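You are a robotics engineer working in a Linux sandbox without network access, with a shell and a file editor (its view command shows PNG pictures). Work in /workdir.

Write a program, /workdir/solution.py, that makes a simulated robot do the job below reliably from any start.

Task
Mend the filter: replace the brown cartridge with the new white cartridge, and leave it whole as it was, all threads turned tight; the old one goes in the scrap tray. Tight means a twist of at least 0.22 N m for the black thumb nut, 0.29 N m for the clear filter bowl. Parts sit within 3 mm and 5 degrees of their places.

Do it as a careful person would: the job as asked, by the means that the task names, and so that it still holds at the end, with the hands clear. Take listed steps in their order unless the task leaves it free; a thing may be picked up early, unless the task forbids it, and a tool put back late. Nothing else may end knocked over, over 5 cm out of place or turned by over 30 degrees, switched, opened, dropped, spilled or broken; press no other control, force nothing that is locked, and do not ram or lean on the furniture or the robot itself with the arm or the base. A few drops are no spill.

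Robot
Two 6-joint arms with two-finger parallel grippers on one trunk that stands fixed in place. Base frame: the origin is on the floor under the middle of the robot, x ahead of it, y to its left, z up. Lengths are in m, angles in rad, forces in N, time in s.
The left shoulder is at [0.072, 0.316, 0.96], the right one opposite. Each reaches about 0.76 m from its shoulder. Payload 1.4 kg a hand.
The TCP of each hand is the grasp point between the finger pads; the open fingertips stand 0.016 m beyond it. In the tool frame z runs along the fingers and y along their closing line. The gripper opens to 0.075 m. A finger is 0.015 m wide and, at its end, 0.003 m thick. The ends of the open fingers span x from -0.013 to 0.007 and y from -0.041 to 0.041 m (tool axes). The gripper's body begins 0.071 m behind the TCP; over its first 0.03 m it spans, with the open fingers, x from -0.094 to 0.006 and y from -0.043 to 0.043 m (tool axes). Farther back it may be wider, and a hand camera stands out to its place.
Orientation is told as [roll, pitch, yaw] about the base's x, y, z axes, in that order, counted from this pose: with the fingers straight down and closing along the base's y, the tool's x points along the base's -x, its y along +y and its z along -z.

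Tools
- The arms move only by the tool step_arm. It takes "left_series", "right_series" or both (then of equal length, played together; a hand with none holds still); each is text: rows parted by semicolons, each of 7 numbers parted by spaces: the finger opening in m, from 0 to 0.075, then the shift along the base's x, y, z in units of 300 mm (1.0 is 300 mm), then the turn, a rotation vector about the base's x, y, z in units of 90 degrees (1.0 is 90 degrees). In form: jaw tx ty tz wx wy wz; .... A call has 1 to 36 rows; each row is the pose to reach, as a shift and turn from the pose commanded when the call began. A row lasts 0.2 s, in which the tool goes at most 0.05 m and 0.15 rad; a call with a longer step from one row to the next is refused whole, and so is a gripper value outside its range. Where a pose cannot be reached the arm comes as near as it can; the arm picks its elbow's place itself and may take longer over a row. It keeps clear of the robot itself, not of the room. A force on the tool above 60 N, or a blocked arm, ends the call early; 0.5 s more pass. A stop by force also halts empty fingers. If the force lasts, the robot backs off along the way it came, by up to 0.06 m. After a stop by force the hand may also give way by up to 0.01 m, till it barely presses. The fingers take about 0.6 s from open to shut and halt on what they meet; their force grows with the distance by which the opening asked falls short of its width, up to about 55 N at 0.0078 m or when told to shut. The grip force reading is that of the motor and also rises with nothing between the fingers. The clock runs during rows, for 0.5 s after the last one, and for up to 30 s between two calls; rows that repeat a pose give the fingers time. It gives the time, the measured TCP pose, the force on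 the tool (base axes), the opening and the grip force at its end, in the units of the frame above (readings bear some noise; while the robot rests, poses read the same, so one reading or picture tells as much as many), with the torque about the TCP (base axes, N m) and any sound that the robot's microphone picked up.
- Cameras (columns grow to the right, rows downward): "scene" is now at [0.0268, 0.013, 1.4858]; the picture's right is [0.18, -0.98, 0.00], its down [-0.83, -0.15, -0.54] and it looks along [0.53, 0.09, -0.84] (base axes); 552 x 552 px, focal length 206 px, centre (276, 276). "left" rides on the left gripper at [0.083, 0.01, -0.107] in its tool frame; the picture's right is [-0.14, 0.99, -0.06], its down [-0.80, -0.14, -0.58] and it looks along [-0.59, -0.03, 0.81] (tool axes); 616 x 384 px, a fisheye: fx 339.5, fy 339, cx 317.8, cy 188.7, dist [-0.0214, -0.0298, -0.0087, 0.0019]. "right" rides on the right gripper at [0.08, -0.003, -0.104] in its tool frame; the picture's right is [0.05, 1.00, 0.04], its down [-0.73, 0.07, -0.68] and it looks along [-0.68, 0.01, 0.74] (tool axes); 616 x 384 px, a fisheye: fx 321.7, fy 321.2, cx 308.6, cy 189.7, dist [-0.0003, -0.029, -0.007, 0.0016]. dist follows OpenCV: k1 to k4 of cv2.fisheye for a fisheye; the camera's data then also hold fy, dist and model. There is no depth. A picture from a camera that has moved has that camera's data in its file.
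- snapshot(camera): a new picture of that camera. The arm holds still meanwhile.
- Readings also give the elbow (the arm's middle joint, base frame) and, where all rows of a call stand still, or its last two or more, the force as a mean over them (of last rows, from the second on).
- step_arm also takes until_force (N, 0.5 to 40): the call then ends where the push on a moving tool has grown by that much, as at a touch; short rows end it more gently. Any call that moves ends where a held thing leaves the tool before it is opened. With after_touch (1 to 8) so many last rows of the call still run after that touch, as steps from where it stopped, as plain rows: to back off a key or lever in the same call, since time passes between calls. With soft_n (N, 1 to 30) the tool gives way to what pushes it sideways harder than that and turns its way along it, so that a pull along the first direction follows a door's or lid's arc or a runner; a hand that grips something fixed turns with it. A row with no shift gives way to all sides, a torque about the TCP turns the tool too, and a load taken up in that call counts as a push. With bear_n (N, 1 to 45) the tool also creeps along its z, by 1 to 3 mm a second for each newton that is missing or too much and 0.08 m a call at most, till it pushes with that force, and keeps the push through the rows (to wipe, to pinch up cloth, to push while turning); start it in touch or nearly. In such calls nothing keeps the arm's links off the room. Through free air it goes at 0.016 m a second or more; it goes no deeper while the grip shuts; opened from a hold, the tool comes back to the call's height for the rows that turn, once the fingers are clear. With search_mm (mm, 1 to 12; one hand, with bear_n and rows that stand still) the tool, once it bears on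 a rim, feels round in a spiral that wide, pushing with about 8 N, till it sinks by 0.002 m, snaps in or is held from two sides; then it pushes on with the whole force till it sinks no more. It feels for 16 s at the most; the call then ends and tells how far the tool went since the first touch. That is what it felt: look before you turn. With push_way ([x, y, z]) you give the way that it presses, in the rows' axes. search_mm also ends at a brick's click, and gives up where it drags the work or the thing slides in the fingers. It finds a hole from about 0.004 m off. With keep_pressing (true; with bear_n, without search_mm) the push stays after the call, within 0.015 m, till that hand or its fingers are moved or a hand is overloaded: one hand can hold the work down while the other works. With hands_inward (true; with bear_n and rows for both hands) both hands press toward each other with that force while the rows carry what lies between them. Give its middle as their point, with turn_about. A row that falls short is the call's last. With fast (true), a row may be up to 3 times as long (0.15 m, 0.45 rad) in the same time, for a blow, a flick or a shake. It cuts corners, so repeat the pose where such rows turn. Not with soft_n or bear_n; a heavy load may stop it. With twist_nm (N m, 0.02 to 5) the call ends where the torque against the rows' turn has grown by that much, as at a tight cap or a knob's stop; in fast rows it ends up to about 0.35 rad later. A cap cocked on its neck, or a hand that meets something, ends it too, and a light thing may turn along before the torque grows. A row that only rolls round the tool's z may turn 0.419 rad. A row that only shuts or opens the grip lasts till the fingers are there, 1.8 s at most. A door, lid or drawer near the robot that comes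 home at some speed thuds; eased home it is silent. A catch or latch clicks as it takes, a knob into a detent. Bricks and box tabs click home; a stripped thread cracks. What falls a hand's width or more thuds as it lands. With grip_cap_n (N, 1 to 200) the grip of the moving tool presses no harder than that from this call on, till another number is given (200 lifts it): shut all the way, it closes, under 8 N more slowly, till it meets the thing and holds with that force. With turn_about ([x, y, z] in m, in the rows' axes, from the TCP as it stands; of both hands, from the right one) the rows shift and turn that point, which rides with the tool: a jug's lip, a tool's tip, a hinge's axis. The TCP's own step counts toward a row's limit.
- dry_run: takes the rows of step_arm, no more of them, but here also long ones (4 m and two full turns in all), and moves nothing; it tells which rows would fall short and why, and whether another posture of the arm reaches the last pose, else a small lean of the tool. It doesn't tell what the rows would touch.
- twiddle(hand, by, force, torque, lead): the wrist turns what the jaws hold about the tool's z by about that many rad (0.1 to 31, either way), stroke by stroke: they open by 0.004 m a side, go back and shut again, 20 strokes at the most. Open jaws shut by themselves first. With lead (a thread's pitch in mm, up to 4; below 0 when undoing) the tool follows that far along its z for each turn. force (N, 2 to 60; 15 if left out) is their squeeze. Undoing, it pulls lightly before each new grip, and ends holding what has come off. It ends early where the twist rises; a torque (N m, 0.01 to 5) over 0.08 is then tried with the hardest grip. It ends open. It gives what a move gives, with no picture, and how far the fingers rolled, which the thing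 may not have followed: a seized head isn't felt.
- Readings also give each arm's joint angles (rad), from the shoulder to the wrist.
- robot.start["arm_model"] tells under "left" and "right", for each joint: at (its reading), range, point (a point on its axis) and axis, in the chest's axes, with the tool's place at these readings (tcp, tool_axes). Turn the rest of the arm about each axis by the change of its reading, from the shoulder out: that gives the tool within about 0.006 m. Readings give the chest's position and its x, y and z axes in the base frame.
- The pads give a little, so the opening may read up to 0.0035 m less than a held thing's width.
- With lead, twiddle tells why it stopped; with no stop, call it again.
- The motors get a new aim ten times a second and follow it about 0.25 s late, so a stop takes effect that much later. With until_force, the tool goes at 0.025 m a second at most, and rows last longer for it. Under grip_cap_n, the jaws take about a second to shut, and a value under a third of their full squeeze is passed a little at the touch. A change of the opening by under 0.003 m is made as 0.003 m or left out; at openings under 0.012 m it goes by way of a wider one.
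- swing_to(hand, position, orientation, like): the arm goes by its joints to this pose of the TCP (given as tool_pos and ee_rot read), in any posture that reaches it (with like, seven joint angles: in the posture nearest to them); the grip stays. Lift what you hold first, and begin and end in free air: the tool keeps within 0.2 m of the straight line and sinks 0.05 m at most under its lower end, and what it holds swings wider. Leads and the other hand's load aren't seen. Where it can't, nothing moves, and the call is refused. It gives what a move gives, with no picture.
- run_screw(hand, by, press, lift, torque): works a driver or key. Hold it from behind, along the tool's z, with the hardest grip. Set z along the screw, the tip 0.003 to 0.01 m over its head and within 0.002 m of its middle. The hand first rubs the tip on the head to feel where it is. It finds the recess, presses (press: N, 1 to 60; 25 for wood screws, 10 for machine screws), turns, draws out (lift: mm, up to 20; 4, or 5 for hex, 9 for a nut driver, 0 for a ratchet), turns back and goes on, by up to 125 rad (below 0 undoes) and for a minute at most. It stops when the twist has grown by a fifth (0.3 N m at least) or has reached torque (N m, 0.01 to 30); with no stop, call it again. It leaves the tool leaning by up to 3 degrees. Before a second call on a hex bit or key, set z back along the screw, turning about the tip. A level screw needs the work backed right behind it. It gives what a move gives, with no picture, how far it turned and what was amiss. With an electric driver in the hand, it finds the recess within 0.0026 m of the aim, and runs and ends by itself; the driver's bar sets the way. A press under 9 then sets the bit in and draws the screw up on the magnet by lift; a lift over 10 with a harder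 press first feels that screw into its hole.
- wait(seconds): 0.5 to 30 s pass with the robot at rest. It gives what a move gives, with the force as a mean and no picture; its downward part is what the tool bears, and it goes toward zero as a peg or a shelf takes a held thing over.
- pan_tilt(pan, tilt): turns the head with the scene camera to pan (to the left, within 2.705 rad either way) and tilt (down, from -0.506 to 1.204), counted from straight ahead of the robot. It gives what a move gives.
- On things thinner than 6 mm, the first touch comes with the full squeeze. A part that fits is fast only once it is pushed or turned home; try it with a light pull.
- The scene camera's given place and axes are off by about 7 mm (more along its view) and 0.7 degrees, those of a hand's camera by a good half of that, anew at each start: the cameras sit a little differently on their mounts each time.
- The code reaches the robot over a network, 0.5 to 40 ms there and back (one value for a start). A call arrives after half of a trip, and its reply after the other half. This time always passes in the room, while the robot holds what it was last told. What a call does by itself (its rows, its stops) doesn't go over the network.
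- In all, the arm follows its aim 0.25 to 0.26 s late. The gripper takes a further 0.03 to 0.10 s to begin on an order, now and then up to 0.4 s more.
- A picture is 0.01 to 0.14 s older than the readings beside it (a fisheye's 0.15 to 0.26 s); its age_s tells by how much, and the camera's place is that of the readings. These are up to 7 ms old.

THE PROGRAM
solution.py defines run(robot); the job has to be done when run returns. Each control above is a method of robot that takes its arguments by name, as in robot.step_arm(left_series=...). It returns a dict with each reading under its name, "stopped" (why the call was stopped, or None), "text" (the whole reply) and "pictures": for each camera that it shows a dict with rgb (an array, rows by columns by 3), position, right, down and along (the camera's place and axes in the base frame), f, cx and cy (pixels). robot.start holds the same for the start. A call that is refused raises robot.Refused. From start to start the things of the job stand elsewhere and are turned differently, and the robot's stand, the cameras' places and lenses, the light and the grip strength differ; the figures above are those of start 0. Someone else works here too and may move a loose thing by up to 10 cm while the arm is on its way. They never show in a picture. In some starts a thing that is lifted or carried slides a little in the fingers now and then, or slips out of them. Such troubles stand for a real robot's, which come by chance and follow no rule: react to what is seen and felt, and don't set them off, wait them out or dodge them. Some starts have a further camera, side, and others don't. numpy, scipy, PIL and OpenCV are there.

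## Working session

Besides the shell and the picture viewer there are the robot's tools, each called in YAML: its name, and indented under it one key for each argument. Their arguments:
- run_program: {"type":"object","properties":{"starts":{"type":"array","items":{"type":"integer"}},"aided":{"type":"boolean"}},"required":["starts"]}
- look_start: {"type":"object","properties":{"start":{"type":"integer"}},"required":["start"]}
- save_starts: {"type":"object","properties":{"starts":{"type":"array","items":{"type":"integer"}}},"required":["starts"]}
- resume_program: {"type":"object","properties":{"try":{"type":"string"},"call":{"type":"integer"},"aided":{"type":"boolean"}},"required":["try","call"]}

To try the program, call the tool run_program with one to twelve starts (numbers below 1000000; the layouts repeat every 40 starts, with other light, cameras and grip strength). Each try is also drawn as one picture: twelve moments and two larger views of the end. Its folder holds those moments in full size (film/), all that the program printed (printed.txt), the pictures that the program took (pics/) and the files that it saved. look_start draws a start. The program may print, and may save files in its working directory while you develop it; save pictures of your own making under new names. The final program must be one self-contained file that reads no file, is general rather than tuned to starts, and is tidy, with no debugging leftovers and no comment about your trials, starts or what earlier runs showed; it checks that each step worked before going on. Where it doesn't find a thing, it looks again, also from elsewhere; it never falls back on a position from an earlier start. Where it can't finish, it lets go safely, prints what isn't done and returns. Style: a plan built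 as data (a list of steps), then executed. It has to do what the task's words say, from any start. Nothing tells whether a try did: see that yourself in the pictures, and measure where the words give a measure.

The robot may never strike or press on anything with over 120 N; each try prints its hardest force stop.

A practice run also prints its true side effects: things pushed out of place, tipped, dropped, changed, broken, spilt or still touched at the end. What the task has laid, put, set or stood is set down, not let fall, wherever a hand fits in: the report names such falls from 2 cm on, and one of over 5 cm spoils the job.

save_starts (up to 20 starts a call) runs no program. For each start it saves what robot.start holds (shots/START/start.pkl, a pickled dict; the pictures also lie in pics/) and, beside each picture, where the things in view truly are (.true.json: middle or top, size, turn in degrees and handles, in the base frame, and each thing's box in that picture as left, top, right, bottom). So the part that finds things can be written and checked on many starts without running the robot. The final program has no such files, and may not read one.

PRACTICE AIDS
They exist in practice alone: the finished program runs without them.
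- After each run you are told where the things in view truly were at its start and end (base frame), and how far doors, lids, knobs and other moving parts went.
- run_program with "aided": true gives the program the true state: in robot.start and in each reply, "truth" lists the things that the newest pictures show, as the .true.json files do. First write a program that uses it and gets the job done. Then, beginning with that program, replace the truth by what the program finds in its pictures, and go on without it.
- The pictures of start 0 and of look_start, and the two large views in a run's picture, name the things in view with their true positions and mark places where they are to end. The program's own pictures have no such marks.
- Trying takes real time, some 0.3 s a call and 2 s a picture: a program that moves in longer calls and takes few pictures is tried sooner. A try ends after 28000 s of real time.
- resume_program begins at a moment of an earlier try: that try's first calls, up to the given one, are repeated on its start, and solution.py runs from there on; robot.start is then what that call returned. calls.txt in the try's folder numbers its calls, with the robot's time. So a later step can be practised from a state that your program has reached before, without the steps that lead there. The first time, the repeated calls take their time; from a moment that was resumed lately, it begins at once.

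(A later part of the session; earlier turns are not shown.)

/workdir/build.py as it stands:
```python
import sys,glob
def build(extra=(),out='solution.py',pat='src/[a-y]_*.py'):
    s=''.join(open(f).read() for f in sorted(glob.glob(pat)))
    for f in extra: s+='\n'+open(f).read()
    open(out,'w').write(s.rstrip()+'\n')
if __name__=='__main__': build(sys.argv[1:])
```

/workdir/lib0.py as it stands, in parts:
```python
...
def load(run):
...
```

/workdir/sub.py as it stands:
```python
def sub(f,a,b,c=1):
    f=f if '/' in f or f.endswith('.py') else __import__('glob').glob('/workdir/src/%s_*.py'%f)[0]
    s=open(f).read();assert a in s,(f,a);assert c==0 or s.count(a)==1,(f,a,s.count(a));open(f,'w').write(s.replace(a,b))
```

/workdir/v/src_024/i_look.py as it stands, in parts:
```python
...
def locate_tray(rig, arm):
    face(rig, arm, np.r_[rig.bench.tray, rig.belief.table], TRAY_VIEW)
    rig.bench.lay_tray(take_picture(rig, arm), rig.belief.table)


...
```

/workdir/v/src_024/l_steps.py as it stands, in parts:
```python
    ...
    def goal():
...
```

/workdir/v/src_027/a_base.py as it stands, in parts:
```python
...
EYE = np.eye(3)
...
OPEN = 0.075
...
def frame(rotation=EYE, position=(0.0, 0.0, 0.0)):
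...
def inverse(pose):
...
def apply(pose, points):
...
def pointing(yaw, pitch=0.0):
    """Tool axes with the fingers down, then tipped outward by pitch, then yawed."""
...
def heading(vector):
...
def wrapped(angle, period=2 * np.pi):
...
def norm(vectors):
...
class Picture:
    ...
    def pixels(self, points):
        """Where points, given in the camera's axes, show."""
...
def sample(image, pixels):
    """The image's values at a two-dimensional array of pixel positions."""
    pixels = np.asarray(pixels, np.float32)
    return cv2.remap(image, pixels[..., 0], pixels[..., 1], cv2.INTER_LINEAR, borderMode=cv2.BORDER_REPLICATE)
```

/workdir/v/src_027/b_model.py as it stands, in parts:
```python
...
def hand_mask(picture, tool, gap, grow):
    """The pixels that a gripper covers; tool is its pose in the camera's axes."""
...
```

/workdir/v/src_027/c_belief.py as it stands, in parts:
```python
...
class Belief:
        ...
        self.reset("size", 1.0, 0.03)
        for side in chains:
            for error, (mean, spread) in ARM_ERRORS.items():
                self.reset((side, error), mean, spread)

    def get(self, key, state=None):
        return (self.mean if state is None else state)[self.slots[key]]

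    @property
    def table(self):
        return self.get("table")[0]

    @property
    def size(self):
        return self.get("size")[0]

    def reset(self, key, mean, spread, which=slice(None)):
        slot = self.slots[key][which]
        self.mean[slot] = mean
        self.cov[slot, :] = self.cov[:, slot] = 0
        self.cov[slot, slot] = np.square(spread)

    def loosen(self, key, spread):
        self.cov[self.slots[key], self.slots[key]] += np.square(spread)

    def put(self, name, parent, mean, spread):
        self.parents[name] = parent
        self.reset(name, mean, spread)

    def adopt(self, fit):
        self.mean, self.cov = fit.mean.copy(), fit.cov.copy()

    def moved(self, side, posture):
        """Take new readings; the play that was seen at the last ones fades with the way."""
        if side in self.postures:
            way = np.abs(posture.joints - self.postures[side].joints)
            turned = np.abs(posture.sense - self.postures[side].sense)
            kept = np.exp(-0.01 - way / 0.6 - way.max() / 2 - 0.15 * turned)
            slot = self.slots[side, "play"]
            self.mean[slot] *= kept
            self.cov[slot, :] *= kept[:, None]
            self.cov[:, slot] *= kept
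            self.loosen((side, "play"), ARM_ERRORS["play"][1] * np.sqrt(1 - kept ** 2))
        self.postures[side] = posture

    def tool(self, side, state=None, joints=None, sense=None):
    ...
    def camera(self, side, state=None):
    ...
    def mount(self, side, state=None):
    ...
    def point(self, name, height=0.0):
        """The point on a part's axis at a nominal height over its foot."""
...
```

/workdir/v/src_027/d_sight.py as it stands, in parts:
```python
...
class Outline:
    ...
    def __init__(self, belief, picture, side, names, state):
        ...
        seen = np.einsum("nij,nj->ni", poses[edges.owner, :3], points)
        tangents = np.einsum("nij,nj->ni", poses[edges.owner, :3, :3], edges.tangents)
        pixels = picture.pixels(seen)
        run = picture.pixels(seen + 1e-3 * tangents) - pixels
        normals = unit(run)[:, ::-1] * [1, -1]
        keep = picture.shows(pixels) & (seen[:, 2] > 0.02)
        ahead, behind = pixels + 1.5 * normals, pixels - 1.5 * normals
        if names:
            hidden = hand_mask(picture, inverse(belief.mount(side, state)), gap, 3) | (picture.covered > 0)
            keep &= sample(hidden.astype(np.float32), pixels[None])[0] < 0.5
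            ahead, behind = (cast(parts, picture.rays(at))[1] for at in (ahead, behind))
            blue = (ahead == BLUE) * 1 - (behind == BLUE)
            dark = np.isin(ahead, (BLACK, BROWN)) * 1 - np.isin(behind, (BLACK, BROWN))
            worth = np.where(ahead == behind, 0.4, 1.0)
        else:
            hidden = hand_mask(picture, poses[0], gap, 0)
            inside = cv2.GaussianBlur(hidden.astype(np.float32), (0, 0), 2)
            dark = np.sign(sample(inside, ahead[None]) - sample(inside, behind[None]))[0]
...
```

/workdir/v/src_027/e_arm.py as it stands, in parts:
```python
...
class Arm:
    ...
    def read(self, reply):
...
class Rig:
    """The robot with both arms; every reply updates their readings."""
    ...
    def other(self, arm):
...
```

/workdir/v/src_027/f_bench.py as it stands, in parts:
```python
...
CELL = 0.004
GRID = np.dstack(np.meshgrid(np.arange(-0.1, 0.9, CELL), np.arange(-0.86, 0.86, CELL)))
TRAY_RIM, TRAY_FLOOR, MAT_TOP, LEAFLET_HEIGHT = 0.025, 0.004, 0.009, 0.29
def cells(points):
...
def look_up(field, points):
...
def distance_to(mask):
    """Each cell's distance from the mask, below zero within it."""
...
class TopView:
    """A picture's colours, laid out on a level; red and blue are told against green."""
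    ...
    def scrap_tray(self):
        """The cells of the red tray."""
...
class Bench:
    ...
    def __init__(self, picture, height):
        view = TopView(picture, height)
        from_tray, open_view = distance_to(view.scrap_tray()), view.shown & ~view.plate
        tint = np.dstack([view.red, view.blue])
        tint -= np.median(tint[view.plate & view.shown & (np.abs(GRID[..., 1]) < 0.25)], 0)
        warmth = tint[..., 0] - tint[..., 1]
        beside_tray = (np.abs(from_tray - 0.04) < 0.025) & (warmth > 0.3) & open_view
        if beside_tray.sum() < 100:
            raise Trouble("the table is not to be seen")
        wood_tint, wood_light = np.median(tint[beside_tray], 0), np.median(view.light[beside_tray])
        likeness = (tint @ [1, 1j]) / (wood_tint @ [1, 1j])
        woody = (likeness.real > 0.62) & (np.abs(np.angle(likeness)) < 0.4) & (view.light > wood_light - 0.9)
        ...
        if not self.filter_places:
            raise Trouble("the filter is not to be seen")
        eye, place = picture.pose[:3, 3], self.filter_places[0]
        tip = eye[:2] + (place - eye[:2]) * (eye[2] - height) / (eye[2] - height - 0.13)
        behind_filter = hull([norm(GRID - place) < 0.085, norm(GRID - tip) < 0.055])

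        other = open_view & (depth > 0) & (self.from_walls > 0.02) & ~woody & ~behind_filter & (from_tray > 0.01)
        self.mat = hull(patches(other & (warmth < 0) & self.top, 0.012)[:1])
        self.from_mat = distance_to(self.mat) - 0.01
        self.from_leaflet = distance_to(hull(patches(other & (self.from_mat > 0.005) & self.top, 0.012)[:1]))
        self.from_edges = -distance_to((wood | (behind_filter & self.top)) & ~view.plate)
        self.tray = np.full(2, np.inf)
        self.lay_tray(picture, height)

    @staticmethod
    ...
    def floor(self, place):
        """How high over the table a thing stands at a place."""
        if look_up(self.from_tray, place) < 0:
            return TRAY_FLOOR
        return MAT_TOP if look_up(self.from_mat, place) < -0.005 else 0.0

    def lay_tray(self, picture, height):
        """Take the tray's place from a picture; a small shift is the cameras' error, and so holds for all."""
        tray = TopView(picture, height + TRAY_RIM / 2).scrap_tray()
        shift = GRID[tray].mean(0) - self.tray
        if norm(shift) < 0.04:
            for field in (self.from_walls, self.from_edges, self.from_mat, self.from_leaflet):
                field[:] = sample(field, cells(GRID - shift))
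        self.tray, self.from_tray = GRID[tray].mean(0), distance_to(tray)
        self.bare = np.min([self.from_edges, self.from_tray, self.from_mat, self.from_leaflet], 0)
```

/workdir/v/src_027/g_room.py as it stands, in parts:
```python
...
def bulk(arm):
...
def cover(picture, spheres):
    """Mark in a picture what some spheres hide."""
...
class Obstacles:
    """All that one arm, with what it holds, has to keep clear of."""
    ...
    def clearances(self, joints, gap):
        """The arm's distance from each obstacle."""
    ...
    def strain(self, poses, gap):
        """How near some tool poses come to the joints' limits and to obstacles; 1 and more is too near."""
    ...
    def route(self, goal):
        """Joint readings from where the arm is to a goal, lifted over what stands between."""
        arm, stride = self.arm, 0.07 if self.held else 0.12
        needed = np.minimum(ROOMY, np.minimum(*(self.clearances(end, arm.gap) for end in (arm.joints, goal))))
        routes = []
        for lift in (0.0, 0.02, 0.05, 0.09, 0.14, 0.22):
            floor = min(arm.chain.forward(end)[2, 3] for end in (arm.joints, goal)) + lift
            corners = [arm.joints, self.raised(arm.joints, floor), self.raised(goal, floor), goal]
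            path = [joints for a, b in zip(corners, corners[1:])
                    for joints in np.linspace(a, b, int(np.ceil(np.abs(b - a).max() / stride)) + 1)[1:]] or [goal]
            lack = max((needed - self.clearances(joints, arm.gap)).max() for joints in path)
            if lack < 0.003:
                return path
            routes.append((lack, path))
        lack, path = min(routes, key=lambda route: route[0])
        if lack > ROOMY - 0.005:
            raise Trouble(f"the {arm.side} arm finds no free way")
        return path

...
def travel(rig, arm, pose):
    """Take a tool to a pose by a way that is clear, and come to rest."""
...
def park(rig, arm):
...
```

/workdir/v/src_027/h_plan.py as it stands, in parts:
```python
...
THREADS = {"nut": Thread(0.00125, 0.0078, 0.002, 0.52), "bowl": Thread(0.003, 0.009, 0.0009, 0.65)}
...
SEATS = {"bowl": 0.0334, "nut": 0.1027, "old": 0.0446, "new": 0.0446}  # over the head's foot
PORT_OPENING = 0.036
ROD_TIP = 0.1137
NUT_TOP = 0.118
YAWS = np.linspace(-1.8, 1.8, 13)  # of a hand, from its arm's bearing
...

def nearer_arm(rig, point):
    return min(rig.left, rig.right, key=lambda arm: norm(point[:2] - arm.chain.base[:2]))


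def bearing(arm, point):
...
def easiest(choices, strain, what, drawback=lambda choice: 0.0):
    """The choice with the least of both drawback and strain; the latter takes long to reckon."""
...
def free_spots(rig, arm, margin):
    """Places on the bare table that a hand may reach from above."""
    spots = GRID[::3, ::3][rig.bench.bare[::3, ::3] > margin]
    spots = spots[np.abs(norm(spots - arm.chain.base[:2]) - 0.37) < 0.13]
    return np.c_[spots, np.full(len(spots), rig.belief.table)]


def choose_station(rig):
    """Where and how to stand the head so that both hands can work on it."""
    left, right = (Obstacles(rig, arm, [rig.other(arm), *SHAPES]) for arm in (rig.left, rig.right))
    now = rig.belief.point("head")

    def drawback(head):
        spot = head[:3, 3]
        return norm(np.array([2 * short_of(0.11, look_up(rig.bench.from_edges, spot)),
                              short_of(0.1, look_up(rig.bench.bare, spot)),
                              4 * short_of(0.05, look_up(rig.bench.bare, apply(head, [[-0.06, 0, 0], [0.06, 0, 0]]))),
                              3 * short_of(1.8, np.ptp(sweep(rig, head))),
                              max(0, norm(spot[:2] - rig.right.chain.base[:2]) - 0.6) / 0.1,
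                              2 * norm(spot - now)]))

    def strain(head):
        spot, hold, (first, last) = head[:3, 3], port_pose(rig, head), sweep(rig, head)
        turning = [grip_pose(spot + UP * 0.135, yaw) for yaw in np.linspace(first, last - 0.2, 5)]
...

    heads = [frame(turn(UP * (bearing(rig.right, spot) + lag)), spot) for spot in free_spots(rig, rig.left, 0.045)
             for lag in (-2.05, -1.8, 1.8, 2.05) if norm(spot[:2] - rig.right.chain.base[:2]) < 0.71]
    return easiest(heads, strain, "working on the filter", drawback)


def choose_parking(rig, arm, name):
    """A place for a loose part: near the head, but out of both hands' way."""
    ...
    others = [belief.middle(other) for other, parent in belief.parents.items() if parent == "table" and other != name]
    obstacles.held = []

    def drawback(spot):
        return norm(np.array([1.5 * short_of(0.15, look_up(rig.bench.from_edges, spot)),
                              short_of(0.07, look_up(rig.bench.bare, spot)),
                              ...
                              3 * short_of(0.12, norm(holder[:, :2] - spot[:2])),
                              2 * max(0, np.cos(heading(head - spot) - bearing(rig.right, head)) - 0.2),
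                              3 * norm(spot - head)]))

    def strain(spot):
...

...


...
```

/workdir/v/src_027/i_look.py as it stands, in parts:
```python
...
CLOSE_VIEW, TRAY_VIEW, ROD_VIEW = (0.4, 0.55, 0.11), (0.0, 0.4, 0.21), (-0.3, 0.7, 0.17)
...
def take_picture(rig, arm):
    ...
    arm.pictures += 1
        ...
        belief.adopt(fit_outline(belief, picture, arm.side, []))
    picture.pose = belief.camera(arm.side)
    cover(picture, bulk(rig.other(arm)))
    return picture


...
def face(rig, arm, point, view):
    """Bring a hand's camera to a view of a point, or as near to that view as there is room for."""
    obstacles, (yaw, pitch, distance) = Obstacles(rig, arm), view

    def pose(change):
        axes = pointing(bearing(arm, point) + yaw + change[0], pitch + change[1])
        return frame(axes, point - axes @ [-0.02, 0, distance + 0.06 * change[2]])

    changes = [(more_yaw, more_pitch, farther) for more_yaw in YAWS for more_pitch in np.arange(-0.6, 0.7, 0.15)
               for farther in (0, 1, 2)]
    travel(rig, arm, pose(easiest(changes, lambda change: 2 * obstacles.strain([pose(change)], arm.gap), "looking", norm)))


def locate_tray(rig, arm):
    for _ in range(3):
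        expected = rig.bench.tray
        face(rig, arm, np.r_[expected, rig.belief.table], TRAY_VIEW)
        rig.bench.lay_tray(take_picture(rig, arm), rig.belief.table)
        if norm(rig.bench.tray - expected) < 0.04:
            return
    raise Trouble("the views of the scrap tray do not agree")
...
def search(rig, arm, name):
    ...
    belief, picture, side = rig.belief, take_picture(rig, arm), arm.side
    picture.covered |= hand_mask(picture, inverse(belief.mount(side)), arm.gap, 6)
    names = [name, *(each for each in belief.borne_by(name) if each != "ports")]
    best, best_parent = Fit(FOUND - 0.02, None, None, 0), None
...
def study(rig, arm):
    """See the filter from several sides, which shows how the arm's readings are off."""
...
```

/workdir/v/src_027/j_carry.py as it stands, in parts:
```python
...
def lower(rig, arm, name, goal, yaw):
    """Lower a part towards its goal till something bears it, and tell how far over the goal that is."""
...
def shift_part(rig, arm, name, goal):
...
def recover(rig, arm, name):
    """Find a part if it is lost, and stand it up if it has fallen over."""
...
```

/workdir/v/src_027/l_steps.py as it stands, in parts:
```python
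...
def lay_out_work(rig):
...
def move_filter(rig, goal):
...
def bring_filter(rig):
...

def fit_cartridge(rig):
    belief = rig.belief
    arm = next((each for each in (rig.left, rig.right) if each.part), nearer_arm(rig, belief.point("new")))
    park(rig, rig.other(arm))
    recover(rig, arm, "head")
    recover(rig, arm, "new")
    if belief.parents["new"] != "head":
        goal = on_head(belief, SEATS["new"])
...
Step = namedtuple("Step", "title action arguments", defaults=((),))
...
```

```bash
cd /workdir && grep -h "lower head" runs/02[4-7]*/out.txt | awk '{print $NF}' | tr '\n' ' '; echo; grep -h "lower \(bowl\|nut\|old\|new\)" runs/02[4-7]*/out.txt | awk '{print $4, $NF}' | sort | tr '\n' ' '; echo; cat scenes.py; cat dev.py; cat replay.py; python - <<'E'
import pickle,glob,numpy as np
from dev import *
A=[]
for f in glob.glob('shots/*/start.pkl'):
    st=pickle.load(open(f,'rb'))
    class F: start=st
    r=Rig(F);A.append([v for s in('left','right') for v in (np.degrees(np.arctan2(-r.belief.mounts[s][0,2],r.belief.mounts[s][2,2])),np.degrees(192/st['pictures'][s]['f']),*r.belief.mounts[s][:3,3])])
A=np.array(A);print(len(A));print(A.min(0).round(3),A.mean(0).round(3),A.max(0).round(3),sep='\n')
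E
```

```text
-0.0002 -0.0016 0.0001 -0.0008 -0.0004 -0.0006 -0.001 -0.0009 0.0005 0.0085 -0.0001 -0.0004 -0.0009 -0.0007 0.0115 0.0102 -0.0002 0.0005 -0.0006 -0.0002 -0.003 -0.0004 
bowl -0.0 bowl -0.0004 bowl -0.0006 bowl -0.0009 bowl -0.0009 bowl -0.001 bowl 0.0 bowl 0.0004 bowl 0.0005 bowl 0.0014 bowl 0.0025 new -0.0 new -0.0006 new -0.001 new -0.0015 new -0.003 new -0.0041 new 0.0 new 0.0012 nut -0.0006 nut -0.0011 nut -0.0013 nut -0.0014 nut -0.0015 nut -0.0027 nut -0.0028 nut -0.0043 nut 0.0 nut 0.0019 old -0.0002 old -0.0014 old -0.0028 old 0.0003 old 0.0005 old 0.0005 old 0.0006 old 0.0013 old 0.007 old 0.0146 
from dev import *
class Fake:
    def __init__(s,st): s.start=st
def mkrig(st):
    st=dict(st,pictures={k:dict(v,rgb=np.zeros((4,4,3))) for k,v in st['pictures'].items()});return Rig(Fake(st))
def scenes(pat='runs/02[012]_*',which=-1,only=None):
    for r in sorted(glob.glob(pat),key=lambda r:int(r.split('start')[1])):
        s=int(r.split('start')[1])
        if only and s not in only: continue
        LL=load(r);st=LL[0][2]
        f=[x for x in sorted(glob.glob(r+'/pics/*scene.png')) if not x.endswith('000_scene.png')];L=[x for n,k,x in LL if n=='snapshot' and 'scene' in x['pictures']]
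        if not L: continue
        t=TRUE(s%40)
        if s%40==37: t['white cartridge']=dict(centre=[0.106,-0.473,0.769])
        if s%40==38: t['scrap tray']=dict(centre=[0.454,0.204,0.76])
        P=Picture(dict(L[which]['pictures']['scene'],rgb=cv2.imread(f[which])[...,::-1]))
        last=[x for n,k,x in LL if 'left_joint angles' in x][-1]
        rig=mkrig(st)
        for a in (rig.left,rig.right): a.read(last);cover(P,bulk(a))
        P.rig=rig
        yield s,P,t
import pickle,glob,json,sys,time,os
for _f in sorted(glob.glob('/workdir/src/[a-y]_*.py')): exec(compile(open(_f).read(),_f,'exec'))
from lib0 import load,rpy2R
from mont import mont,plot
from truths import T as TRUE
np.set_printoptions(precision=4,suppress=True,linewidth=170)
def draw(belief,P,side,names,state=None,k=3,half=None):
    o=Outline(belief,P,side,names,belief.mean if state is None else state);u=o.pixels(o.state)
    im=cv2.resize((255*(P.rgb[...,::-1]/255)**.75).astype('uint8'),None,fx=k,fy=k,interpolation=cv2.INTER_CUBIC)
    for p,kd in zip(u,o.kinds): cv2.circle(im,(int(p[0]*k+k/2),int(p[1]*k+k/2)),1,[(0,255,0),(0,255,255),(0,0,255)][kd],-1)
    if half:
        c=((u.min(0)+u.max(0))/2*k).astype(int) if len(u) else np.array([308*k,192*k]); im=np.pad(im,((half*k,)*2,(half*k,)*2,(0,0)))[c[1]:c[1]+2*half*k,c[0]:c[0]+2*half*k]
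    return im
# replays the logged looks of steps 0-1 through a fresh belief
from scenes import *
import dev
def pics(run):
    return {int(os.path.basename(f).split('_')[0]):f for f in glob.glob(run+'/pics/*.png')}
def undump(B,d):
    d=deepcopy(d);d['postures']={k:Posture(*v) for k,v in d['postures'].items()};vars(B).update(d);return B
def looks(run):
    L=load(run);rig=mkrig(L[0][2]);F=sorted(f for f in glob.glob(run+'/pics/*.png') if not os.path.basename(f).startswith('000'));k=-1;truth={}
    for n,kw,d in L[1:]:
        for t in d.get('truth') or []: truth[t['name']]=t
        if 'left_joint angles' in d: rig.left.read(d);rig.right.read(d)
        if n=='snapshot': k+=1;last=d['pictures'][kw['camera']]
        if n=='note' and kw['kind'] in('look','search'):
            def get(kw=kw,last=last,k=k):
                undump(rig.belief,kw['belief']);P=Picture(dict(last,rgb=cv2.imread(F[k])[...,::-1]));arm=getattr(rig,kw['side'])
                P.raw=P.pose;P.pose=rig.belief.camera(arm.side);cover(P,bulk(rig.other(arm)));return rig,P
            yield kw,get,dict(truth)
if __name__=='__main__':
  for run in sys.argv[1:]:
    for kw,get,T in looks(run):
        if kw['name']!='head' or kw['n']>50 or kw['n']<10: continue
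        rig,P=get();B=rig.belief;t=np.array(T['brass filter head']['centre']);e0=B.point('head',.0569)-t
        for side,chain in B.chains.items():
            for roll in(-1.2,0,1.2):
                j=chain.solve(frame(pointing(roll),chain.base*[1,1,0]+[.38,0,.84]))
                B.measure(lambda s:B.tool(side,s,j,np.zeros(6))[:3,3],B.lineage(side),chain.forward(j)[:3,3],.012)
        print(run,kw['n'],kw['side'],e0*1e3,(B.point('head',.0569)-t)*1e3,B.size)
40
[33.133 30.918  0.075  0.001 -0.108 32.953 30.866  0.078 -0.012 -0.11 ]
[37.739 33.471  0.082  0.007 -0.106 37.543 33.46   0.084 -0.007 -0.107]
[42.639 36.682  0.088  0.013 -0.102 42.698 35.544  0.09  -0.001 -0.104]
```

```bash
cd /workdir && cat > /tmp/e.py <<'E'
from sub import sub
# empty outlines
sub('a','''    pixels = np.asarray(pixels, np.float32)
    return cv2.remap''','''    pixels = np.asarray(pixels, np.float32)
    if not pixels.size:
        return np.zeros(pixels.shape[:2] + image.shape[2:], image.dtype)
    return cv2.remap''')
# the hand's own cover goes with the picture
sub('d','''            hidden = hand_mask(picture, inverse(belief.mount(side, state)), gap, 3) | (picture.covered > 0)
''','''            hidden = picture.covered > 0
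''')
sub('i','''    picture.pose = belief.camera(arm.side)
    cover(picture, bulk(rig.other(arm)))
''','''    picture.pose = belief.camera(arm.side)
    picture.covered |= hand_mask(picture, inverse(belief.mount(arm.side)), arm.gap, 3)
    cover(picture, bulk(rig.other(arm)))
''')
sub('i','''    picture.covered |= hand_mask(picture, inverse(belief.mount(side)), arm.gap, 6)
''','''    picture.covered = cv2.dilate(picture.covered, np.ones((7, 7)))
''')
# aim
sub('i','''    obstacles, (yaw, pitch, distance) = Obstacles(rig, arm), view

    def pose(change):
        axes = pointing(bearing(arm, point) + yaw + change[0], pitch + change[1])
        return frame(axes, point - axes @ [-0.02, 0, distance + 0.06 * change[2]])
''','''    obstacles = Obstacles(rig, arm)
    arm.jaw = arm.jaw if arm.part else OPEN

    def pose(change):
        yaw, pitch, distance = np.add(view, np.multiply(change, [1, 1, 0.06]))
        axes = pointing(bearing(arm, point) + yaw, pitch)
        return frame(axes, point - axes @ [0.035 - 0.44 * distance, 0, distance])  # just past the fingertips
''')
sub('i','''    travel(rig, arm, pose(easiest(changes, lambda change: 2 * obstacles.strain([pose(change)], arm.gap), "looking", norm)))
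''','''    change = easiest(changes, lambda each: 2 * obstacles.strain([pose(each)], arm.spread), "looking", norm)
    travel(rig, arm, pose(change))
''')
sub('e','''    @property
    def part(self):''','''    @property
    def spread(self):
        """How wide the fingers are, or are about to be."""
        return max(self.gap, self.jaw)

    @property
    def part(self):''')
sub('g','self.clearances(end, arm.gap)','self.clearances(end, arm.spread)')
sub('g','self.clearances(joints, arm.gap)','self.clearances(joints, arm.spread)')
# tray by its known shape
sub('f','''        from_tray, open_view = distance_to(view.scrap_tray()), view.shown & ~view.plate
''','''        from_tray, open_view = distance_to(view.scrap_tray()), view.shown & ~view.plate
''')
sub('f','''        self.from_mat = distance_to(self.mat) - 0.01
''','''        self.from_mat = distance_to(self.mat) - 0.014
''')
sub('f','''(self.from_mat > 0.005) & self.top''','''(self.from_mat > 0) & self.top''')
sub('f','''        self.tray = np.full(2, np.inf)
        self.lay_tray(picture, height)
''','''        self.from_tray = distance_to(TopView(picture, height + TRAY_RIM / 2).scrap_tray())
''')
sub('f','''look_up(self.from_mat, place) < -0.005''','''look_up(self.from_mat, place) < -0.009''')
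s=open('src/f_bench.py').read();i=s.index('    def lay_tray(')
open('src/f_bench.py','w').write(s[:i]+'''    @property
    def tray(self):
        return GRID[self.from_tray < 0].mean(0)

    def bare(self, places):
        """How far places are from all that is not bare table."""
        fields = self.from_edges, self.from_tray, self.from_mat, self.from_leaflet
        return np.min([look_up(field, places) for field in fields], 0)

    def bar(self, place):
        """Note that something is in the way about a place."""
        self.from_edges = np.minimum(self.from_edges, np.float32(norm(GRID - place[:2]) + 0.02))

    def follow_tray(self, picture, height):
        """Shift the tray to where a picture shows it, if only in part, and tell whether that was only a little.

        A little is the scene camera's error, and so holds for the whole table.
        """
        view = TopView(picture, height + TRAY_RIM / 2)
        left, top, width, depth = cv2.boundingRect(np.uint8(self.from_tray < 0))
        shape = np.float32(self.from_tray[top:top + depth, left:left + width] < 0)
        agreement = cv2.matchTemplate(np.float32(view.shown * (2 * view.scrap_tray() - 1)), shape, cv2.TM_CCORR)
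        shift = CELL * (np.argwhere(agreement > 0.97 * agreement.max()).mean(0)[::-1] - [left, top])
        little = norm(shift) < 0.04
        for field in [self.from_tray] + little * [self.from_walls, self.from_edges, self.from_mat, self.from_leaflet]:
            field[:] = sample(field, cells(GRID - shift))
        return little


''')
sub('f','little * [self.from_walls','int(little) * [self.from_walls')
sub('i','''        expected = rig.bench.tray
        face(rig, arm, np.r_[expected, rig.belief.table], TRAY_VIEW)
        rig.bench.lay_tray(take_picture(rig, arm), rig.belief.table)
        if norm(rig.bench.tray - expected) < 0.04:
''','''        face(rig, arm, np.r_[rig.bench.tray, rig.belief.table], TRAY_VIEW)
        if rig.bench.follow_tray(take_picture(rig, arm), rig.belief.table):
''')
sub('h','''    spots = GRID[::3, ::3][rig.bench.bare[::3, ::3] > margin]
    spots = spots[np.abs(norm(spots - arm.chain.base[:2]) - 0.37) < 0.13]
''','''    spots = GRID[::3, ::3].reshape(-1, 2)
    spots = spots[(rig.bench.bare(spots) > margin) & (np.abs(norm(spots - arm.chain.base[:2]) - 0.37) < 0.14)]
''')
sub('h','look_up(rig.bench.bare, spot)','rig.bench.bare(spot)',0)
sub('h','look_up(rig.bench.bare, apply(head, [[-0.06, 0, 0], [0.06, 0, 0]]))','rig.bench.bare(apply(head, [[-0.06, 0, 0], [0.06, 0, 0]]))')
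# parking
sub('h','''def nearer_arm(rig, point):
    return min(rig.left, rig.right, key=lambda arm: norm(point[:2] - arm.chain.base[:2]))
''','''def stretch(arm, point):
    return norm(point[:2] - arm.chain.base[:2])
''')
sub('h','max(0, norm(spot[:2] - rig.right.chain.base[:2]) - 0.6) / 0.1','max(0, stretch(rig.right, spot) - 0.6) / 0.1')
sub('h','if norm(spot[:2] - rig.right.chain.base[:2]) < 0.71]','if stretch(rig.right, spot) < 0.71]')
sub('h','''    obstacles.held = []

    def drawback(spot):
''','''    if name == "bowl" and belief.parents["nut"] == "head":
        others.append(choose_parking(rig, arm, "nut"))
    obstacles.held = []

    def drawback(spot):
        towards_holder = np.cos(heading(head - spot) - bearing(rig.right, head)) * (name in THREADS)
''')
sub('h','''                              2 * max(0, np.cos(heading(head - spot) - bearing(rig.right, head)) - 0.2),
''','''                              2 * max(0, towards_holder - 0.2),
                              max(0, stretch(rig.left, spot) - 0.52) / 0.05,
''')
sub('l','''def fit_cartridge(rig):
    belief = rig.belief
    arm = next((each for each in (rig.left, rig.right) if each.part), nearer_arm(rig, belief.point("new")))
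    park(rig, rig.other(arm))
    recover(rig, arm, "head")
    recover(rig, arm, "new")
''','''def fitting_arm(rig):
    """An arm that reaches the white cartridge and the head; the other one passes the cartridge on if need be."""
    belief = rig.belief
    arm = min(rig.left, rig.right, key=lambda each: (not each.part, stretch(each, belief.point("new"))))
    park(rig, rig.other(arm))
    recover(rig, arm, "new")
    if stretch(arm, belief.point("head")) > FAR:
        if arm.part or stretch(rig.other(arm), belief.point("new")) > FAR:
            shift_part(rig, arm, "new", frame(EYE, choose_parking(rig, arm, "new")))
        park(rig, arm)
        arm = rig.other(arm)
    return arm


def fit_cartridge(rig):
    belief, arm = rig.belief, fitting_arm(rig)
    recover(rig, arm, "head")
''')
sub('h','''PORT_OPENING = 0.036
''','''PORT_OPENING = 0.036
FAR = 0.6  # from an arm's base; farther out, its hand has to be pitched too much for fine work
''')
E
python /tmp/e.py 2>&1 || (cp /tmp/e.py e_.py; python e_.py); python lint.py | grep -v unused; python t6.py 0 1 21 27 38 5 7 36 37 31 22 25 19 23 14
```

```text
undefined BLOB in main
undefined HOOK in main
once: ['tr']
0: 0.35/1.16 0.03/0.48 0.03/0.74 0.03/0.44 [0.392 0.304] L 0.33 R 0.69 edge 0.099 [0.44 1.81] 1.5s
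1: 0.51/1.20 0.00/0.83 0.00/1.03 0.00/0.83 [0.416 0.1  ] L 0.41 R 0.54 edge 0.064 [-0.33  1.29] 1.8s
5: 1.19/1.02 0.32/0.68 0.97/1.37 0.21/1.09 [0.452 0.064] L 0.46 R 0.53 edge 0.101 [-0.13  1.26] 5.3s
7: 0.62/0.45 0.43/0.65 0.46/1.36 0.52/0.91 [0.428 0.1  ] L 0.42 R 0.54 edge 0.096 [-0.34  1.3 ] 9.0s
14: 0.27/0.61 0.00/0.36 0.00/0.59 0.03/0.36 [0.428 0.208] L 0.38 R 0.63 edge 0.108 [0.06 1.56] 2.7s
19: 0.92/0.68 0.03/0.47 0.22/0.96 0.18/0.42 [0.488 0.196] L 0.44 R 0.66 edge 0.100 [-0.02  1.56] 4.3s
21: 0.71/2.14 0.00/1.05 0.00/1.09 0.00/1.05 [0.368 0.064] L 0.39 R 0.48 edge 0.047 [-0.3   1.15] 0.6s
22: 0.29/0.56 0.00/0.36 0.28/0.61 0.00/0.41 [0.38  0.256] L 0.32 R 0.64 edge 0.104 [-0.12  1.66] 3.9s
23: 0.27/0.29 0.00/0.36 0.29/0.72 0.05/0.47 [0.392 0.232] L 0.34 R 0.63 edge 0.130 [-0.16  1.6 ] 3.1s
25: 0.23/0.28 0.00/0.37 0.03/0.99 0.00/0.38 [0.368 0.22 ] L 0.32 R 0.60 edge 0.153 [-0.13  1.55] 2.3s
27: 0.41/1.41 0.03/1.00 0.00/1.11 0.03/1.00 [0.296 0.052] L 0.34 R 0.42 edge 0.084 [-0.19  0.99] 0.8s
31: 0.22/1.70 0.03/1.06 0.03/0.95 0.03/1.06 [0.284 0.004] L 0.37 R 0.38 edge 0.078 [-0.23  0.88] 1.5s
36: 0.98/0.45 0.26/0.58 0.03/1.45 0.23/0.53 [0.404 0.016] L 0.45 R 0.47 edge 0.104 [-0.43  1.11] 7.0s
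37: 1.17/0.23 0.32/0.82 0.46/1.66 1.17/0.51 [0.464 0.088] L 0.46 R 0.56 edge 0.100 [-0.4   1.32] 8.0s
38: 0.28/1.20 0.00/0.97 0.03/1.07 0.00/0.97 [0.356 0.064] L 0.38 R 0.47 edge 0.079 [-0.28  1.13] 0.9s
```

View /workdir/v/a.png

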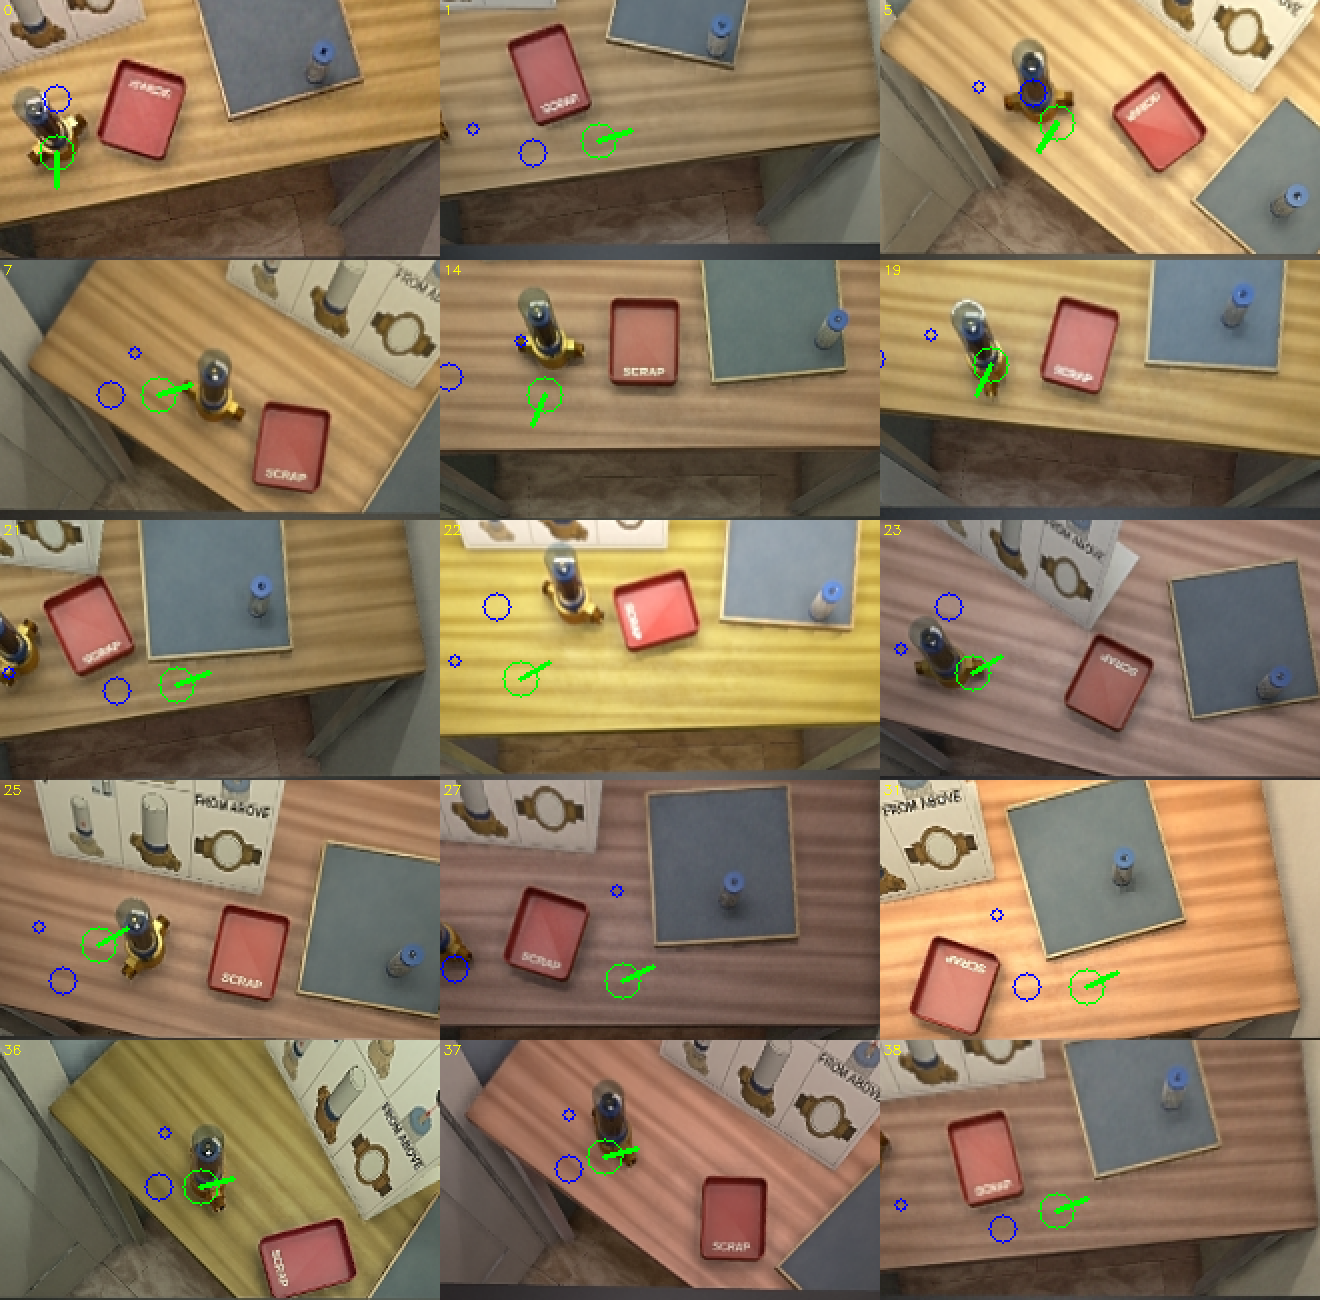

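```bash
cd /workdir && grep "lower old -> 0.0\(07\|146\)" runs/02[4-7]*/out.txt; for r in $(grep -l "lower old -> 0.0\(07\|146\)" runs/02[4-7]*/out.txt); do grep -B4 -A4 "lower old -> 0.0\(07\|146\)" $r | cut -c1-220; done
```

```text
runs/025_start31/out.txt:#276 t515   lower old -> 0.0146
runs/025_start31/out.txt:#302 t554   lower old -> 0.007
#260 t488   tray [0.3205 0.2404] [0.326  0.2411] || [0.29, 0.254, 0.754]
#267 t500   look l old 0.78/205  [ 0.4 -0.0 -0.5] hand [-25.9 -0.4 -63.3 -9.3 370.1] head [ 4.7 171.7 189.7 -65.1 -187.0] || old [0.285, 0.249, 0.96] y-7 t12
#267 t500   choose_yaw old -> -0.2179
#269 t503   look l old 0.79/208  [ 0.0 0.0 -0.1] hand [-25.9 -0.3 -63.2 -9.3 371.7] head [ 45.0 160.9 61.3 -1.8 -29.7] || old [0.33, 0.238, 0.833] y-7 t2
#276 t515   lower old -> 0.0146
#276 t515 TROUBLE Trouble('something lies where the brown cartridge is to stand') set_down<scrap_cartridge || head [0.289, 0.077, 0.796] y-60 t0 | nut [0.343, 0.45, 0.748] y-118 t0 | bowl [0.455, 0.181, 0.788] y82 t0 | o
Trying to put the brown cartridge in the scrap tray: something lies where the brown cartridge is to stand
#284 t526   look l old 0.71/204  [-0.1 0.1 0.1] hand [-25.8 -0.2 -63.3 -8.0 369.3] head [ 32.6 164.0 46.4 -10.5 -30.0] || old [0.317, 0.242, 0.819] y-6 t2
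#284 t526   take_stock -> None
#286 t529   tray [0.326  0.2411] [0.3066 0.2481] || [0.29, 0.254, 0.754]
#293 t539   look l old 0.77/210  [ 0.2 -0.0 -0.2] hand [-26.0 -0.2 -63.1 -7.9 370.8] head [-23.8 183.0 151.4 -32.4 -72.0] || old [0.26, 0.259, 0.921] y-5 t5
#293 t539   choose_yaw old -> -0.8073
#295 t542   look l old 0.76/209  [-0.1 -0.0 0.0] hand [-25.9 -0.2 -63.1 -8.1 369.3] head [ 5.1 170.2 49.9 -31.2 43.5] || old [0.291, 0.246, 0.821] y-41 t2
#302 t554   lower old -> 0.007
#306 t557   look l old 0.54/166 0.53/170  [ 9.6 -11.6 0.2] || old [0.269, 0.252, 0.773] y-40 t0
#307 t559   TEXT None ["left hand out of reach, approached as far as the arm can: row 5 (row 5: the arm would meet the robot's body; short by 0.003 m and 0.035 rad)"]
#308 t559   tray [0.3066 0.2481] [0.2992 0.2503] || [0.29, 0.254, 0.754]
#308 t559 STEP 8 put the white cartridge on the rod real 791 cpu 35 size 0.962 table 0.7420
```

```bash
cd /workdir && cat > e_.py <<'E'
from sub import sub
sub('j','''    if lower(rig, arm, name, goal, yaw) > 0.011:
''','''    if lower(rig, arm, name, goal, yaw) > 0.007:
        rig.bench.bar(goal[:3, 3])
''')
sub('l','''def lay_out_work(rig):
    belief = rig.belief
    study(rig, rig.left)
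    locate_tray(rig, rig.left)
    rig.station = choose_station(rig)
    wanted = heading(rig.station[:3, 0])  # either port will do, so the head's x is taken along the nearer one
    belief.mean[belief.slots["head"][5]] = wanted + wrapped(belief.get("head")[5] - wanted, np.pi)
''','''def look_closer(rig):
    study(rig, rig.left)
    locate_tray(rig, rig.left)
''')
sub('l','''def bring_filter(rig):
    move_filter(rig, rig.station)
''','''def bring_filter(rig):
    belief = rig.belief
    if rig.station is None or rig.bench.bare(rig.station[:3, 3]) < 0.03:
        rig.station = choose_station(rig)
    if not belief.get("home").any():  # either port will do, so the head's x is taken along the nearer one
        wanted = heading(rig.station[:3, 0])
        belief.mean[belief.slots["head"][5]] = wanted + wrapped(belief.get("head")[5] - wanted, np.pi)
    move_filter(rig, rig.station)
''')
sub('l','Step("study the filter and choose a place to work", lay_out_work)','Step("take a closer look at the filter and the scrap tray", look_closer)')
E
python e_.py; python lint.py | grep -v unused; python build.py devlib.py trace.py; cp -r src v/src_028
```

```text
undefined BLOB in main
undefined HOOK in main
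once: ['tr']
```

run_program:
  starts: [0,7,21,37,2,3,4,6,8]
  aided: true

```text
start 0: the program ran to its end; ended at 817 s after 379 calls; force stops 0; side effects: none; picture: runs/028_start0/film.png
truly, at the start (base frame, m): brass filter head middle [0.416, 0.303, 0.798], turned -51.0 degrees; white cartridge middle [0.545, -0.204, 0.779], turned 4.0 degrees; black thumb nut middle [0.416, 0.303, 0.853], turned 0.0 degrees; clear filter bowl middle [0.416, 0.303, 0.824], turned -51.0 degrees; brown cartridge middle [0.416, 0.303, 0.815], turned -51.0 degrees; scrap tray top [0.473, 0.138, 0.744], turned 73.0 degrees; scrap tray middle [0.473, 0.138, 0.752], turned 73.0 degrees; hall door middle [-0.225, 0.616, 1.005], turned to 0.0 degrees (shut 0.0, open 100.0)
truly, at the end (base frame, m): brass filter head middle [0.404, 0.489, 0.798], turned -16.0 degrees; white cartridge middle [0.403, 0.489, 0.815], turned 49.0 degrees; black thumb nut middle [0.404, 0.489, 0.852], turned 31.0 degrees; clear filter bowl middle [0.404, 0.489, 0.834], turned -44.0 degrees; brown cartridge middle [0.478, 0.132, 0.773], turned -6.0 degrees; scrap tray top [0.473, 0.138, 0.744], turned 73.0 degrees
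truly, parts that move: hall door turns from 0 (shut) to 100 (open) degrees: 0 at the start, 0 to 0 on the way, 0 at the end

start 7: the program ran to its end; ended at 424 s after 181 calls; force stops 0; side effects: filter bowl on the floor; picture: runs/028_start7/film.png
truly, at the start (base frame, m): brass filter head middle [0.401, -0.007, 0.798], turned -117.0 degrees; white cartridge middle [0.125, -0.516, 0.779], turned -82.0 degrees; black thumb nut middle [0.401, -0.007, 0.853], turned -17.0 degrees; clear filter bowl middle [0.401, -0.007, 0.825], turned 67.0 degrees; brown cartridge middle [0.401, -0.007, 0.815], turned -117.0 degrees; scrap tray top [0.311, -0.16, 0.745], turned -98.0 degrees; scrap tray middle [0.311, -0.16, 0.754], turned -98.0 degrees; filter parts tray middle [0.236, -0.496, 0.748], turned -122.0 degrees; filter leaflet middle [0.627, -0.265, 0.877], turned -120.0 degrees
truly, at the end (base frame, m): brass filter head middle [0.432, 0.09, 0.798], turned -71.0 degrees; white cartridge middle [0.125, -0.516, 0.779], turned -82.0 degrees; black thumb nut middle [0.432, 0.09, 0.853], turned 32.0 degrees; clear filter bowl middle [0.468, 0.114, 0.029], turned -156.0 degrees; brown cartridge middle [0.432, 0.09, 0.815], turned -70.0 degrees; scrap tray top [0.311, -0.16, 0.745], turned -98.0 degrees; grey spacer middle [0.411, -0.663, 1.45], turned -123.0 degrees
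truly, parts that move: hall door turns from 0 (shut) to 100 (open) degrees: 0 at the start, 0 to 0 on the way, 0 at the end

start 21: the program ran to its end; ended at 325 s after 188 calls; force stops 0; side effects: none; picture: runs/028_start21/film.png
truly, at the start (base frame, m): brass filter head middle [0.433, 0.367, 0.794], turned -25.0 degrees; white cartridge middle [0.521, -0.101, 0.775], turned -9.0 degrees; black thumb nut middle [0.433, 0.367, 0.847], turned 175.0 degrees; clear filter bowl middle [0.433, 0.367, 0.82], turned 33.0 degrees; brown cartridge middle [0.433, 0.367, 0.81], turned -25.0 degrees; scrap tray top [0.483, 0.228, 0.742], turned -65.0 degrees; scrap tray middle [0.483, 0.228, 0.751], turned -65.0 degrees; filter parts tray middle [0.579, -0.017, 0.745], turned -86.0 degrees
truly, at the end (base frame, m): brass filter head middle [0.37, 0.145, 0.794], turned 7.0 degrees; white cartridge middle [0.521, -0.101, 0.775], turned -9.0 degrees; black thumb nut middle [0.37, 0.145, 0.847], turned -153.0 degrees; clear filter bowl middle [0.37, 0.145, 0.829], turned -83.0 degrees; brown cartridge middle [0.37, 0.145, 0.81], turned 4.0 degrees; scrap tray top [0.49, 0.233, 0.742], turned -63.0 degrees

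start 37: the program ran to its end; ended at 617 s after 281 calls; force stops 0; side effects: none; picture: runs/028_start37/film.png
truly, at the start (base frame, m): brass filter head middle [0.483, 0.077, 0.787], turned -144.0 degrees; black thumb nut middle [0.483, 0.077, 0.839], turned 75.0 degrees; clear filter bowl middle [0.483, 0.077, 0.812], turned -144.0 degrees; brown cartridge middle [0.483, 0.077, 0.803], turned -144.0 degrees; scrap tray top [0.325, -0.161, 0.736], turned -91.0 degrees; scrap tray middle [0.325, -0.161, 0.745], turned -91.0 degrees; filter parts tray middle [0.247, -0.451, 0.739], turned -133.0 degrees; filter leaflet middle [0.623, -0.238, 0.865], turned -123.0 degrees
truly, at the end (base frame, m): brass filter head middle [0.46, 0.088, 0.787], turned -74.0 degrees; white cartridge middle [0.106, -0.473, 0.769], turned -30.0 degrees; black thumb nut middle [0.538, 0.119, 0.739], turned -21.0 degrees; clear filter bowl middle [0.45, 0.188, 0.78], turned -60.0 degrees; brown cartridge middle [0.334, -0.176, 0.764], turned -105.0 degrees; scrap tray top [0.325, -0.161, 0.736], turned -91.0 degrees; grey spacer middle [0.418, -0.646, 1.441], turned -126.0 degrees

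start 2: the program ran to its end; ended at 124 s after 79 calls; force stops 0; side effects: none; picture: runs/028_start2/film.png
truly, at the start (base frame, m): brass filter head middle [0.439, 0.271, 0.793], turned -68.0 degrees; white cartridge middle [0.406, -0.378, 0.775], turned 13.0 degrees; black thumb nut middle [0.439, 0.271, 0.846], turned 111.0 degrees; clear filter bowl middle [0.439, 0.271, 0.82], turned -140.0 degrees; brown cartridge middle [0.439, 0.271, 0.809], turned -68.0 degrees; scrap tray top [0.43, 0.042, 0.741], turned -95.0 degrees; scrap tray middle [0.43, 0.042, 0.75], turned -95.0 degrees; filter leaflet middle [0.687, 0.194, 0.867], turned -90.0 degrees
truly, at the end (base frame, m): brass filter head middle [0.366, 0.3, 0.793], turned -23.0 degrees; white cartridge middle [0.406, -0.378, 0.775], turned 13.0 degrees; black thumb nut middle [0.366, 0.3, 0.846], turned 156.0 degrees; clear filter bowl middle [0.366, 0.3, 0.82], turned -95.0 degrees; brown cartridge middle [0.366, 0.3, 0.809], turned -22.0 degrees; scrap tray top [0.43, 0.042, 0.741], turned -95.0 degrees

start 3: the program ran to its end; ended at 893 s after 389 calls; force stops 0; side effects: none; picture: runs/028_start3/film.png
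truly, at the start (base frame, m): brass filter head middle [0.442, 0.244, 0.797], turned -109.0 degrees; white cartridge middle [0.444, -0.353, 0.778], turned -122.0 degrees; black thumb nut middle [0.442, 0.244, 0.849], turned -109.0 degrees; clear filter bowl middle [0.442, 0.244, 0.822], turned -109.0 degrees; brown cartridge middle [0.442, 0.244, 0.813], turned -109.0 degrees; scrap tray top [0.513, -0.007, 0.744], turned -38.0 degrees; scrap tray middle [0.513, -0.007, 0.753], turned -38.0 degrees
truly, at the end (base frame, m): brass filter head middle [0.444, 0.24, 0.797], turned -109.0 degrees; white cartridge middle [0.444, 0.241, 0.813], turned -146.0 degrees; black thumb nut middle [0.444, 0.24, 0.849], turned -3.0 degrees; clear filter bowl middle [0.444, 0.24, 0.822], turned -61.0 degrees; brown cartridge middle [0.521, -0.012, 0.773], turned -38.0 degrees; scrap tray top [0.513, -0.007, 0.744], turned -38.0 degrees

start 4: the program ran to its end; ended at 868 s after 416 calls; force stops 0; side effects: none; picture: runs/028_start4/film.png
truly, at the start (base frame, m): brass filter head middle [0.536, 0.267, 0.791], turned -118.0 degrees; white cartridge middle [0.57, -0.282, 0.773], turned 60.0 degrees; black thumb nut middle [0.536, 0.267, 0.843], turned -160.0 degrees; clear filter bowl middle [0.536, 0.267, 0.817], turned 46.0 degrees; brown cartridge middle [0.536, 0.267, 0.807], turned -118.0 degrees; scrap tray top [0.516, 0.068, 0.74], turned -73.0 degrees; scrap tray middle [0.516, 0.068, 0.749], turned -73.0 degrees; filter parts tray middle [0.577, -0.208, 0.743], turned -71.0 degrees
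truly, at the end (base frame, m): brass filter head middle [0.535, 0.268, 0.791], turned -118.0 degrees; white cartridge middle [0.535, 0.267, 0.807], turned 114.0 degrees; black thumb nut middle [0.535, 0.268, 0.842], turned -32.0 degrees; clear filter bowl middle [0.535, 0.268, 0.816], turned -85.0 degrees; brown cartridge middle [0.529, 0.059, 0.768], turned 159.0 degrees; scrap tray top [0.516, 0.068, 0.74], turned -73.0 degrees

start 6: the program ran to its end; ended at 842 s after 395 calls; force stops 0; side effects: none; picture: runs/028_start6/film.png
truly, at the start (base frame, m): brass filter head middle [0.489, 0.25, 0.787], turned -116.0 degrees; white cartridge middle [0.557, -0.319, 0.768], turned 86.0 degrees; black thumb nut middle [0.489, 0.25, 0.841], turned -116.0 degrees; clear filter bowl middle [0.489, 0.25, 0.813], turned -116.0 degrees; brown cartridge middle [0.489, 0.25, 0.804], turned -116.0 degrees; scrap tray top [0.561, 0.066, 0.734], turned -99.0 degrees; scrap tray middle [0.561, 0.066, 0.743], turned -99.0 degrees; filter parts tray middle [0.615, -0.205, 0.737], turned -77.0 degrees
truly, at the end (base frame, m): brass filter head middle [0.49, 0.249, 0.787], turned -115.0 degrees; white cartridge middle [0.491, 0.25, 0.804], turned 89.0 degrees; black thumb nut middle [0.49, 0.249, 0.841], turned -25.0 degrees; clear filter bowl middle [0.49, 0.249, 0.813], turned 39.0 degrees; brown cartridge middle [0.575, 0.053, 0.763], turned -36.0 degrees; scrap tray top [0.561, 0.066, 0.734], turned -99.0 degrees

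start 8: the program ran to its end; ended at 932 s after 453 calls; force stops 0; side effects: none; picture: runs/028_start8/film.png
truly, at the start (base frame, m): brass filter head middle [0.419, 0.324, 0.797], turned -134.0 degrees; white cartridge middle [0.483, -0.195, 0.778], turned -128.0 degrees; black thumb nut middle [0.419, 0.324, 0.851], turned -13.0 degrees; clear filter bowl middle [0.419, 0.324, 0.824], turned -11.0 degrees; brown cartridge middle [0.419, 0.324, 0.814], turned -134.0 degrees; scrap tray top [0.459, 0.086, 0.744], turned -78.0 degrees; scrap tray middle [0.459, 0.086, 0.752], turned -78.0 degrees; hall door middle [-0.149, 0.676, 1.005], turned to 0.0 degrees (shut 0.0, open 100.0); filter parts tray middle [0.567, -0.149, 0.747], turned -85.0 degrees
truly, at the end (base frame, m): brass filter head middle [0.421, 0.324, 0.797], turned -133.0 degrees; white cartridge middle [0.42, 0.325, 0.814], turned 5.0 degrees; black thumb nut middle [0.421, 0.324, 0.85], turned -8.0 degrees; clear filter bowl middle [0.421, 0.324, 0.823], turned -65.0 degrees; brown cartridge middle [0.464, 0.082, 0.773], turned 138.0 degrees; scrap tray top [0.459, 0.086, 0.744], turned -78.0 degrees
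truly, parts that move: hall door turns from 0 (shut) to 100 (open) degrees: 0 at the start, 0 to 0 on the way, 0 at the end
```

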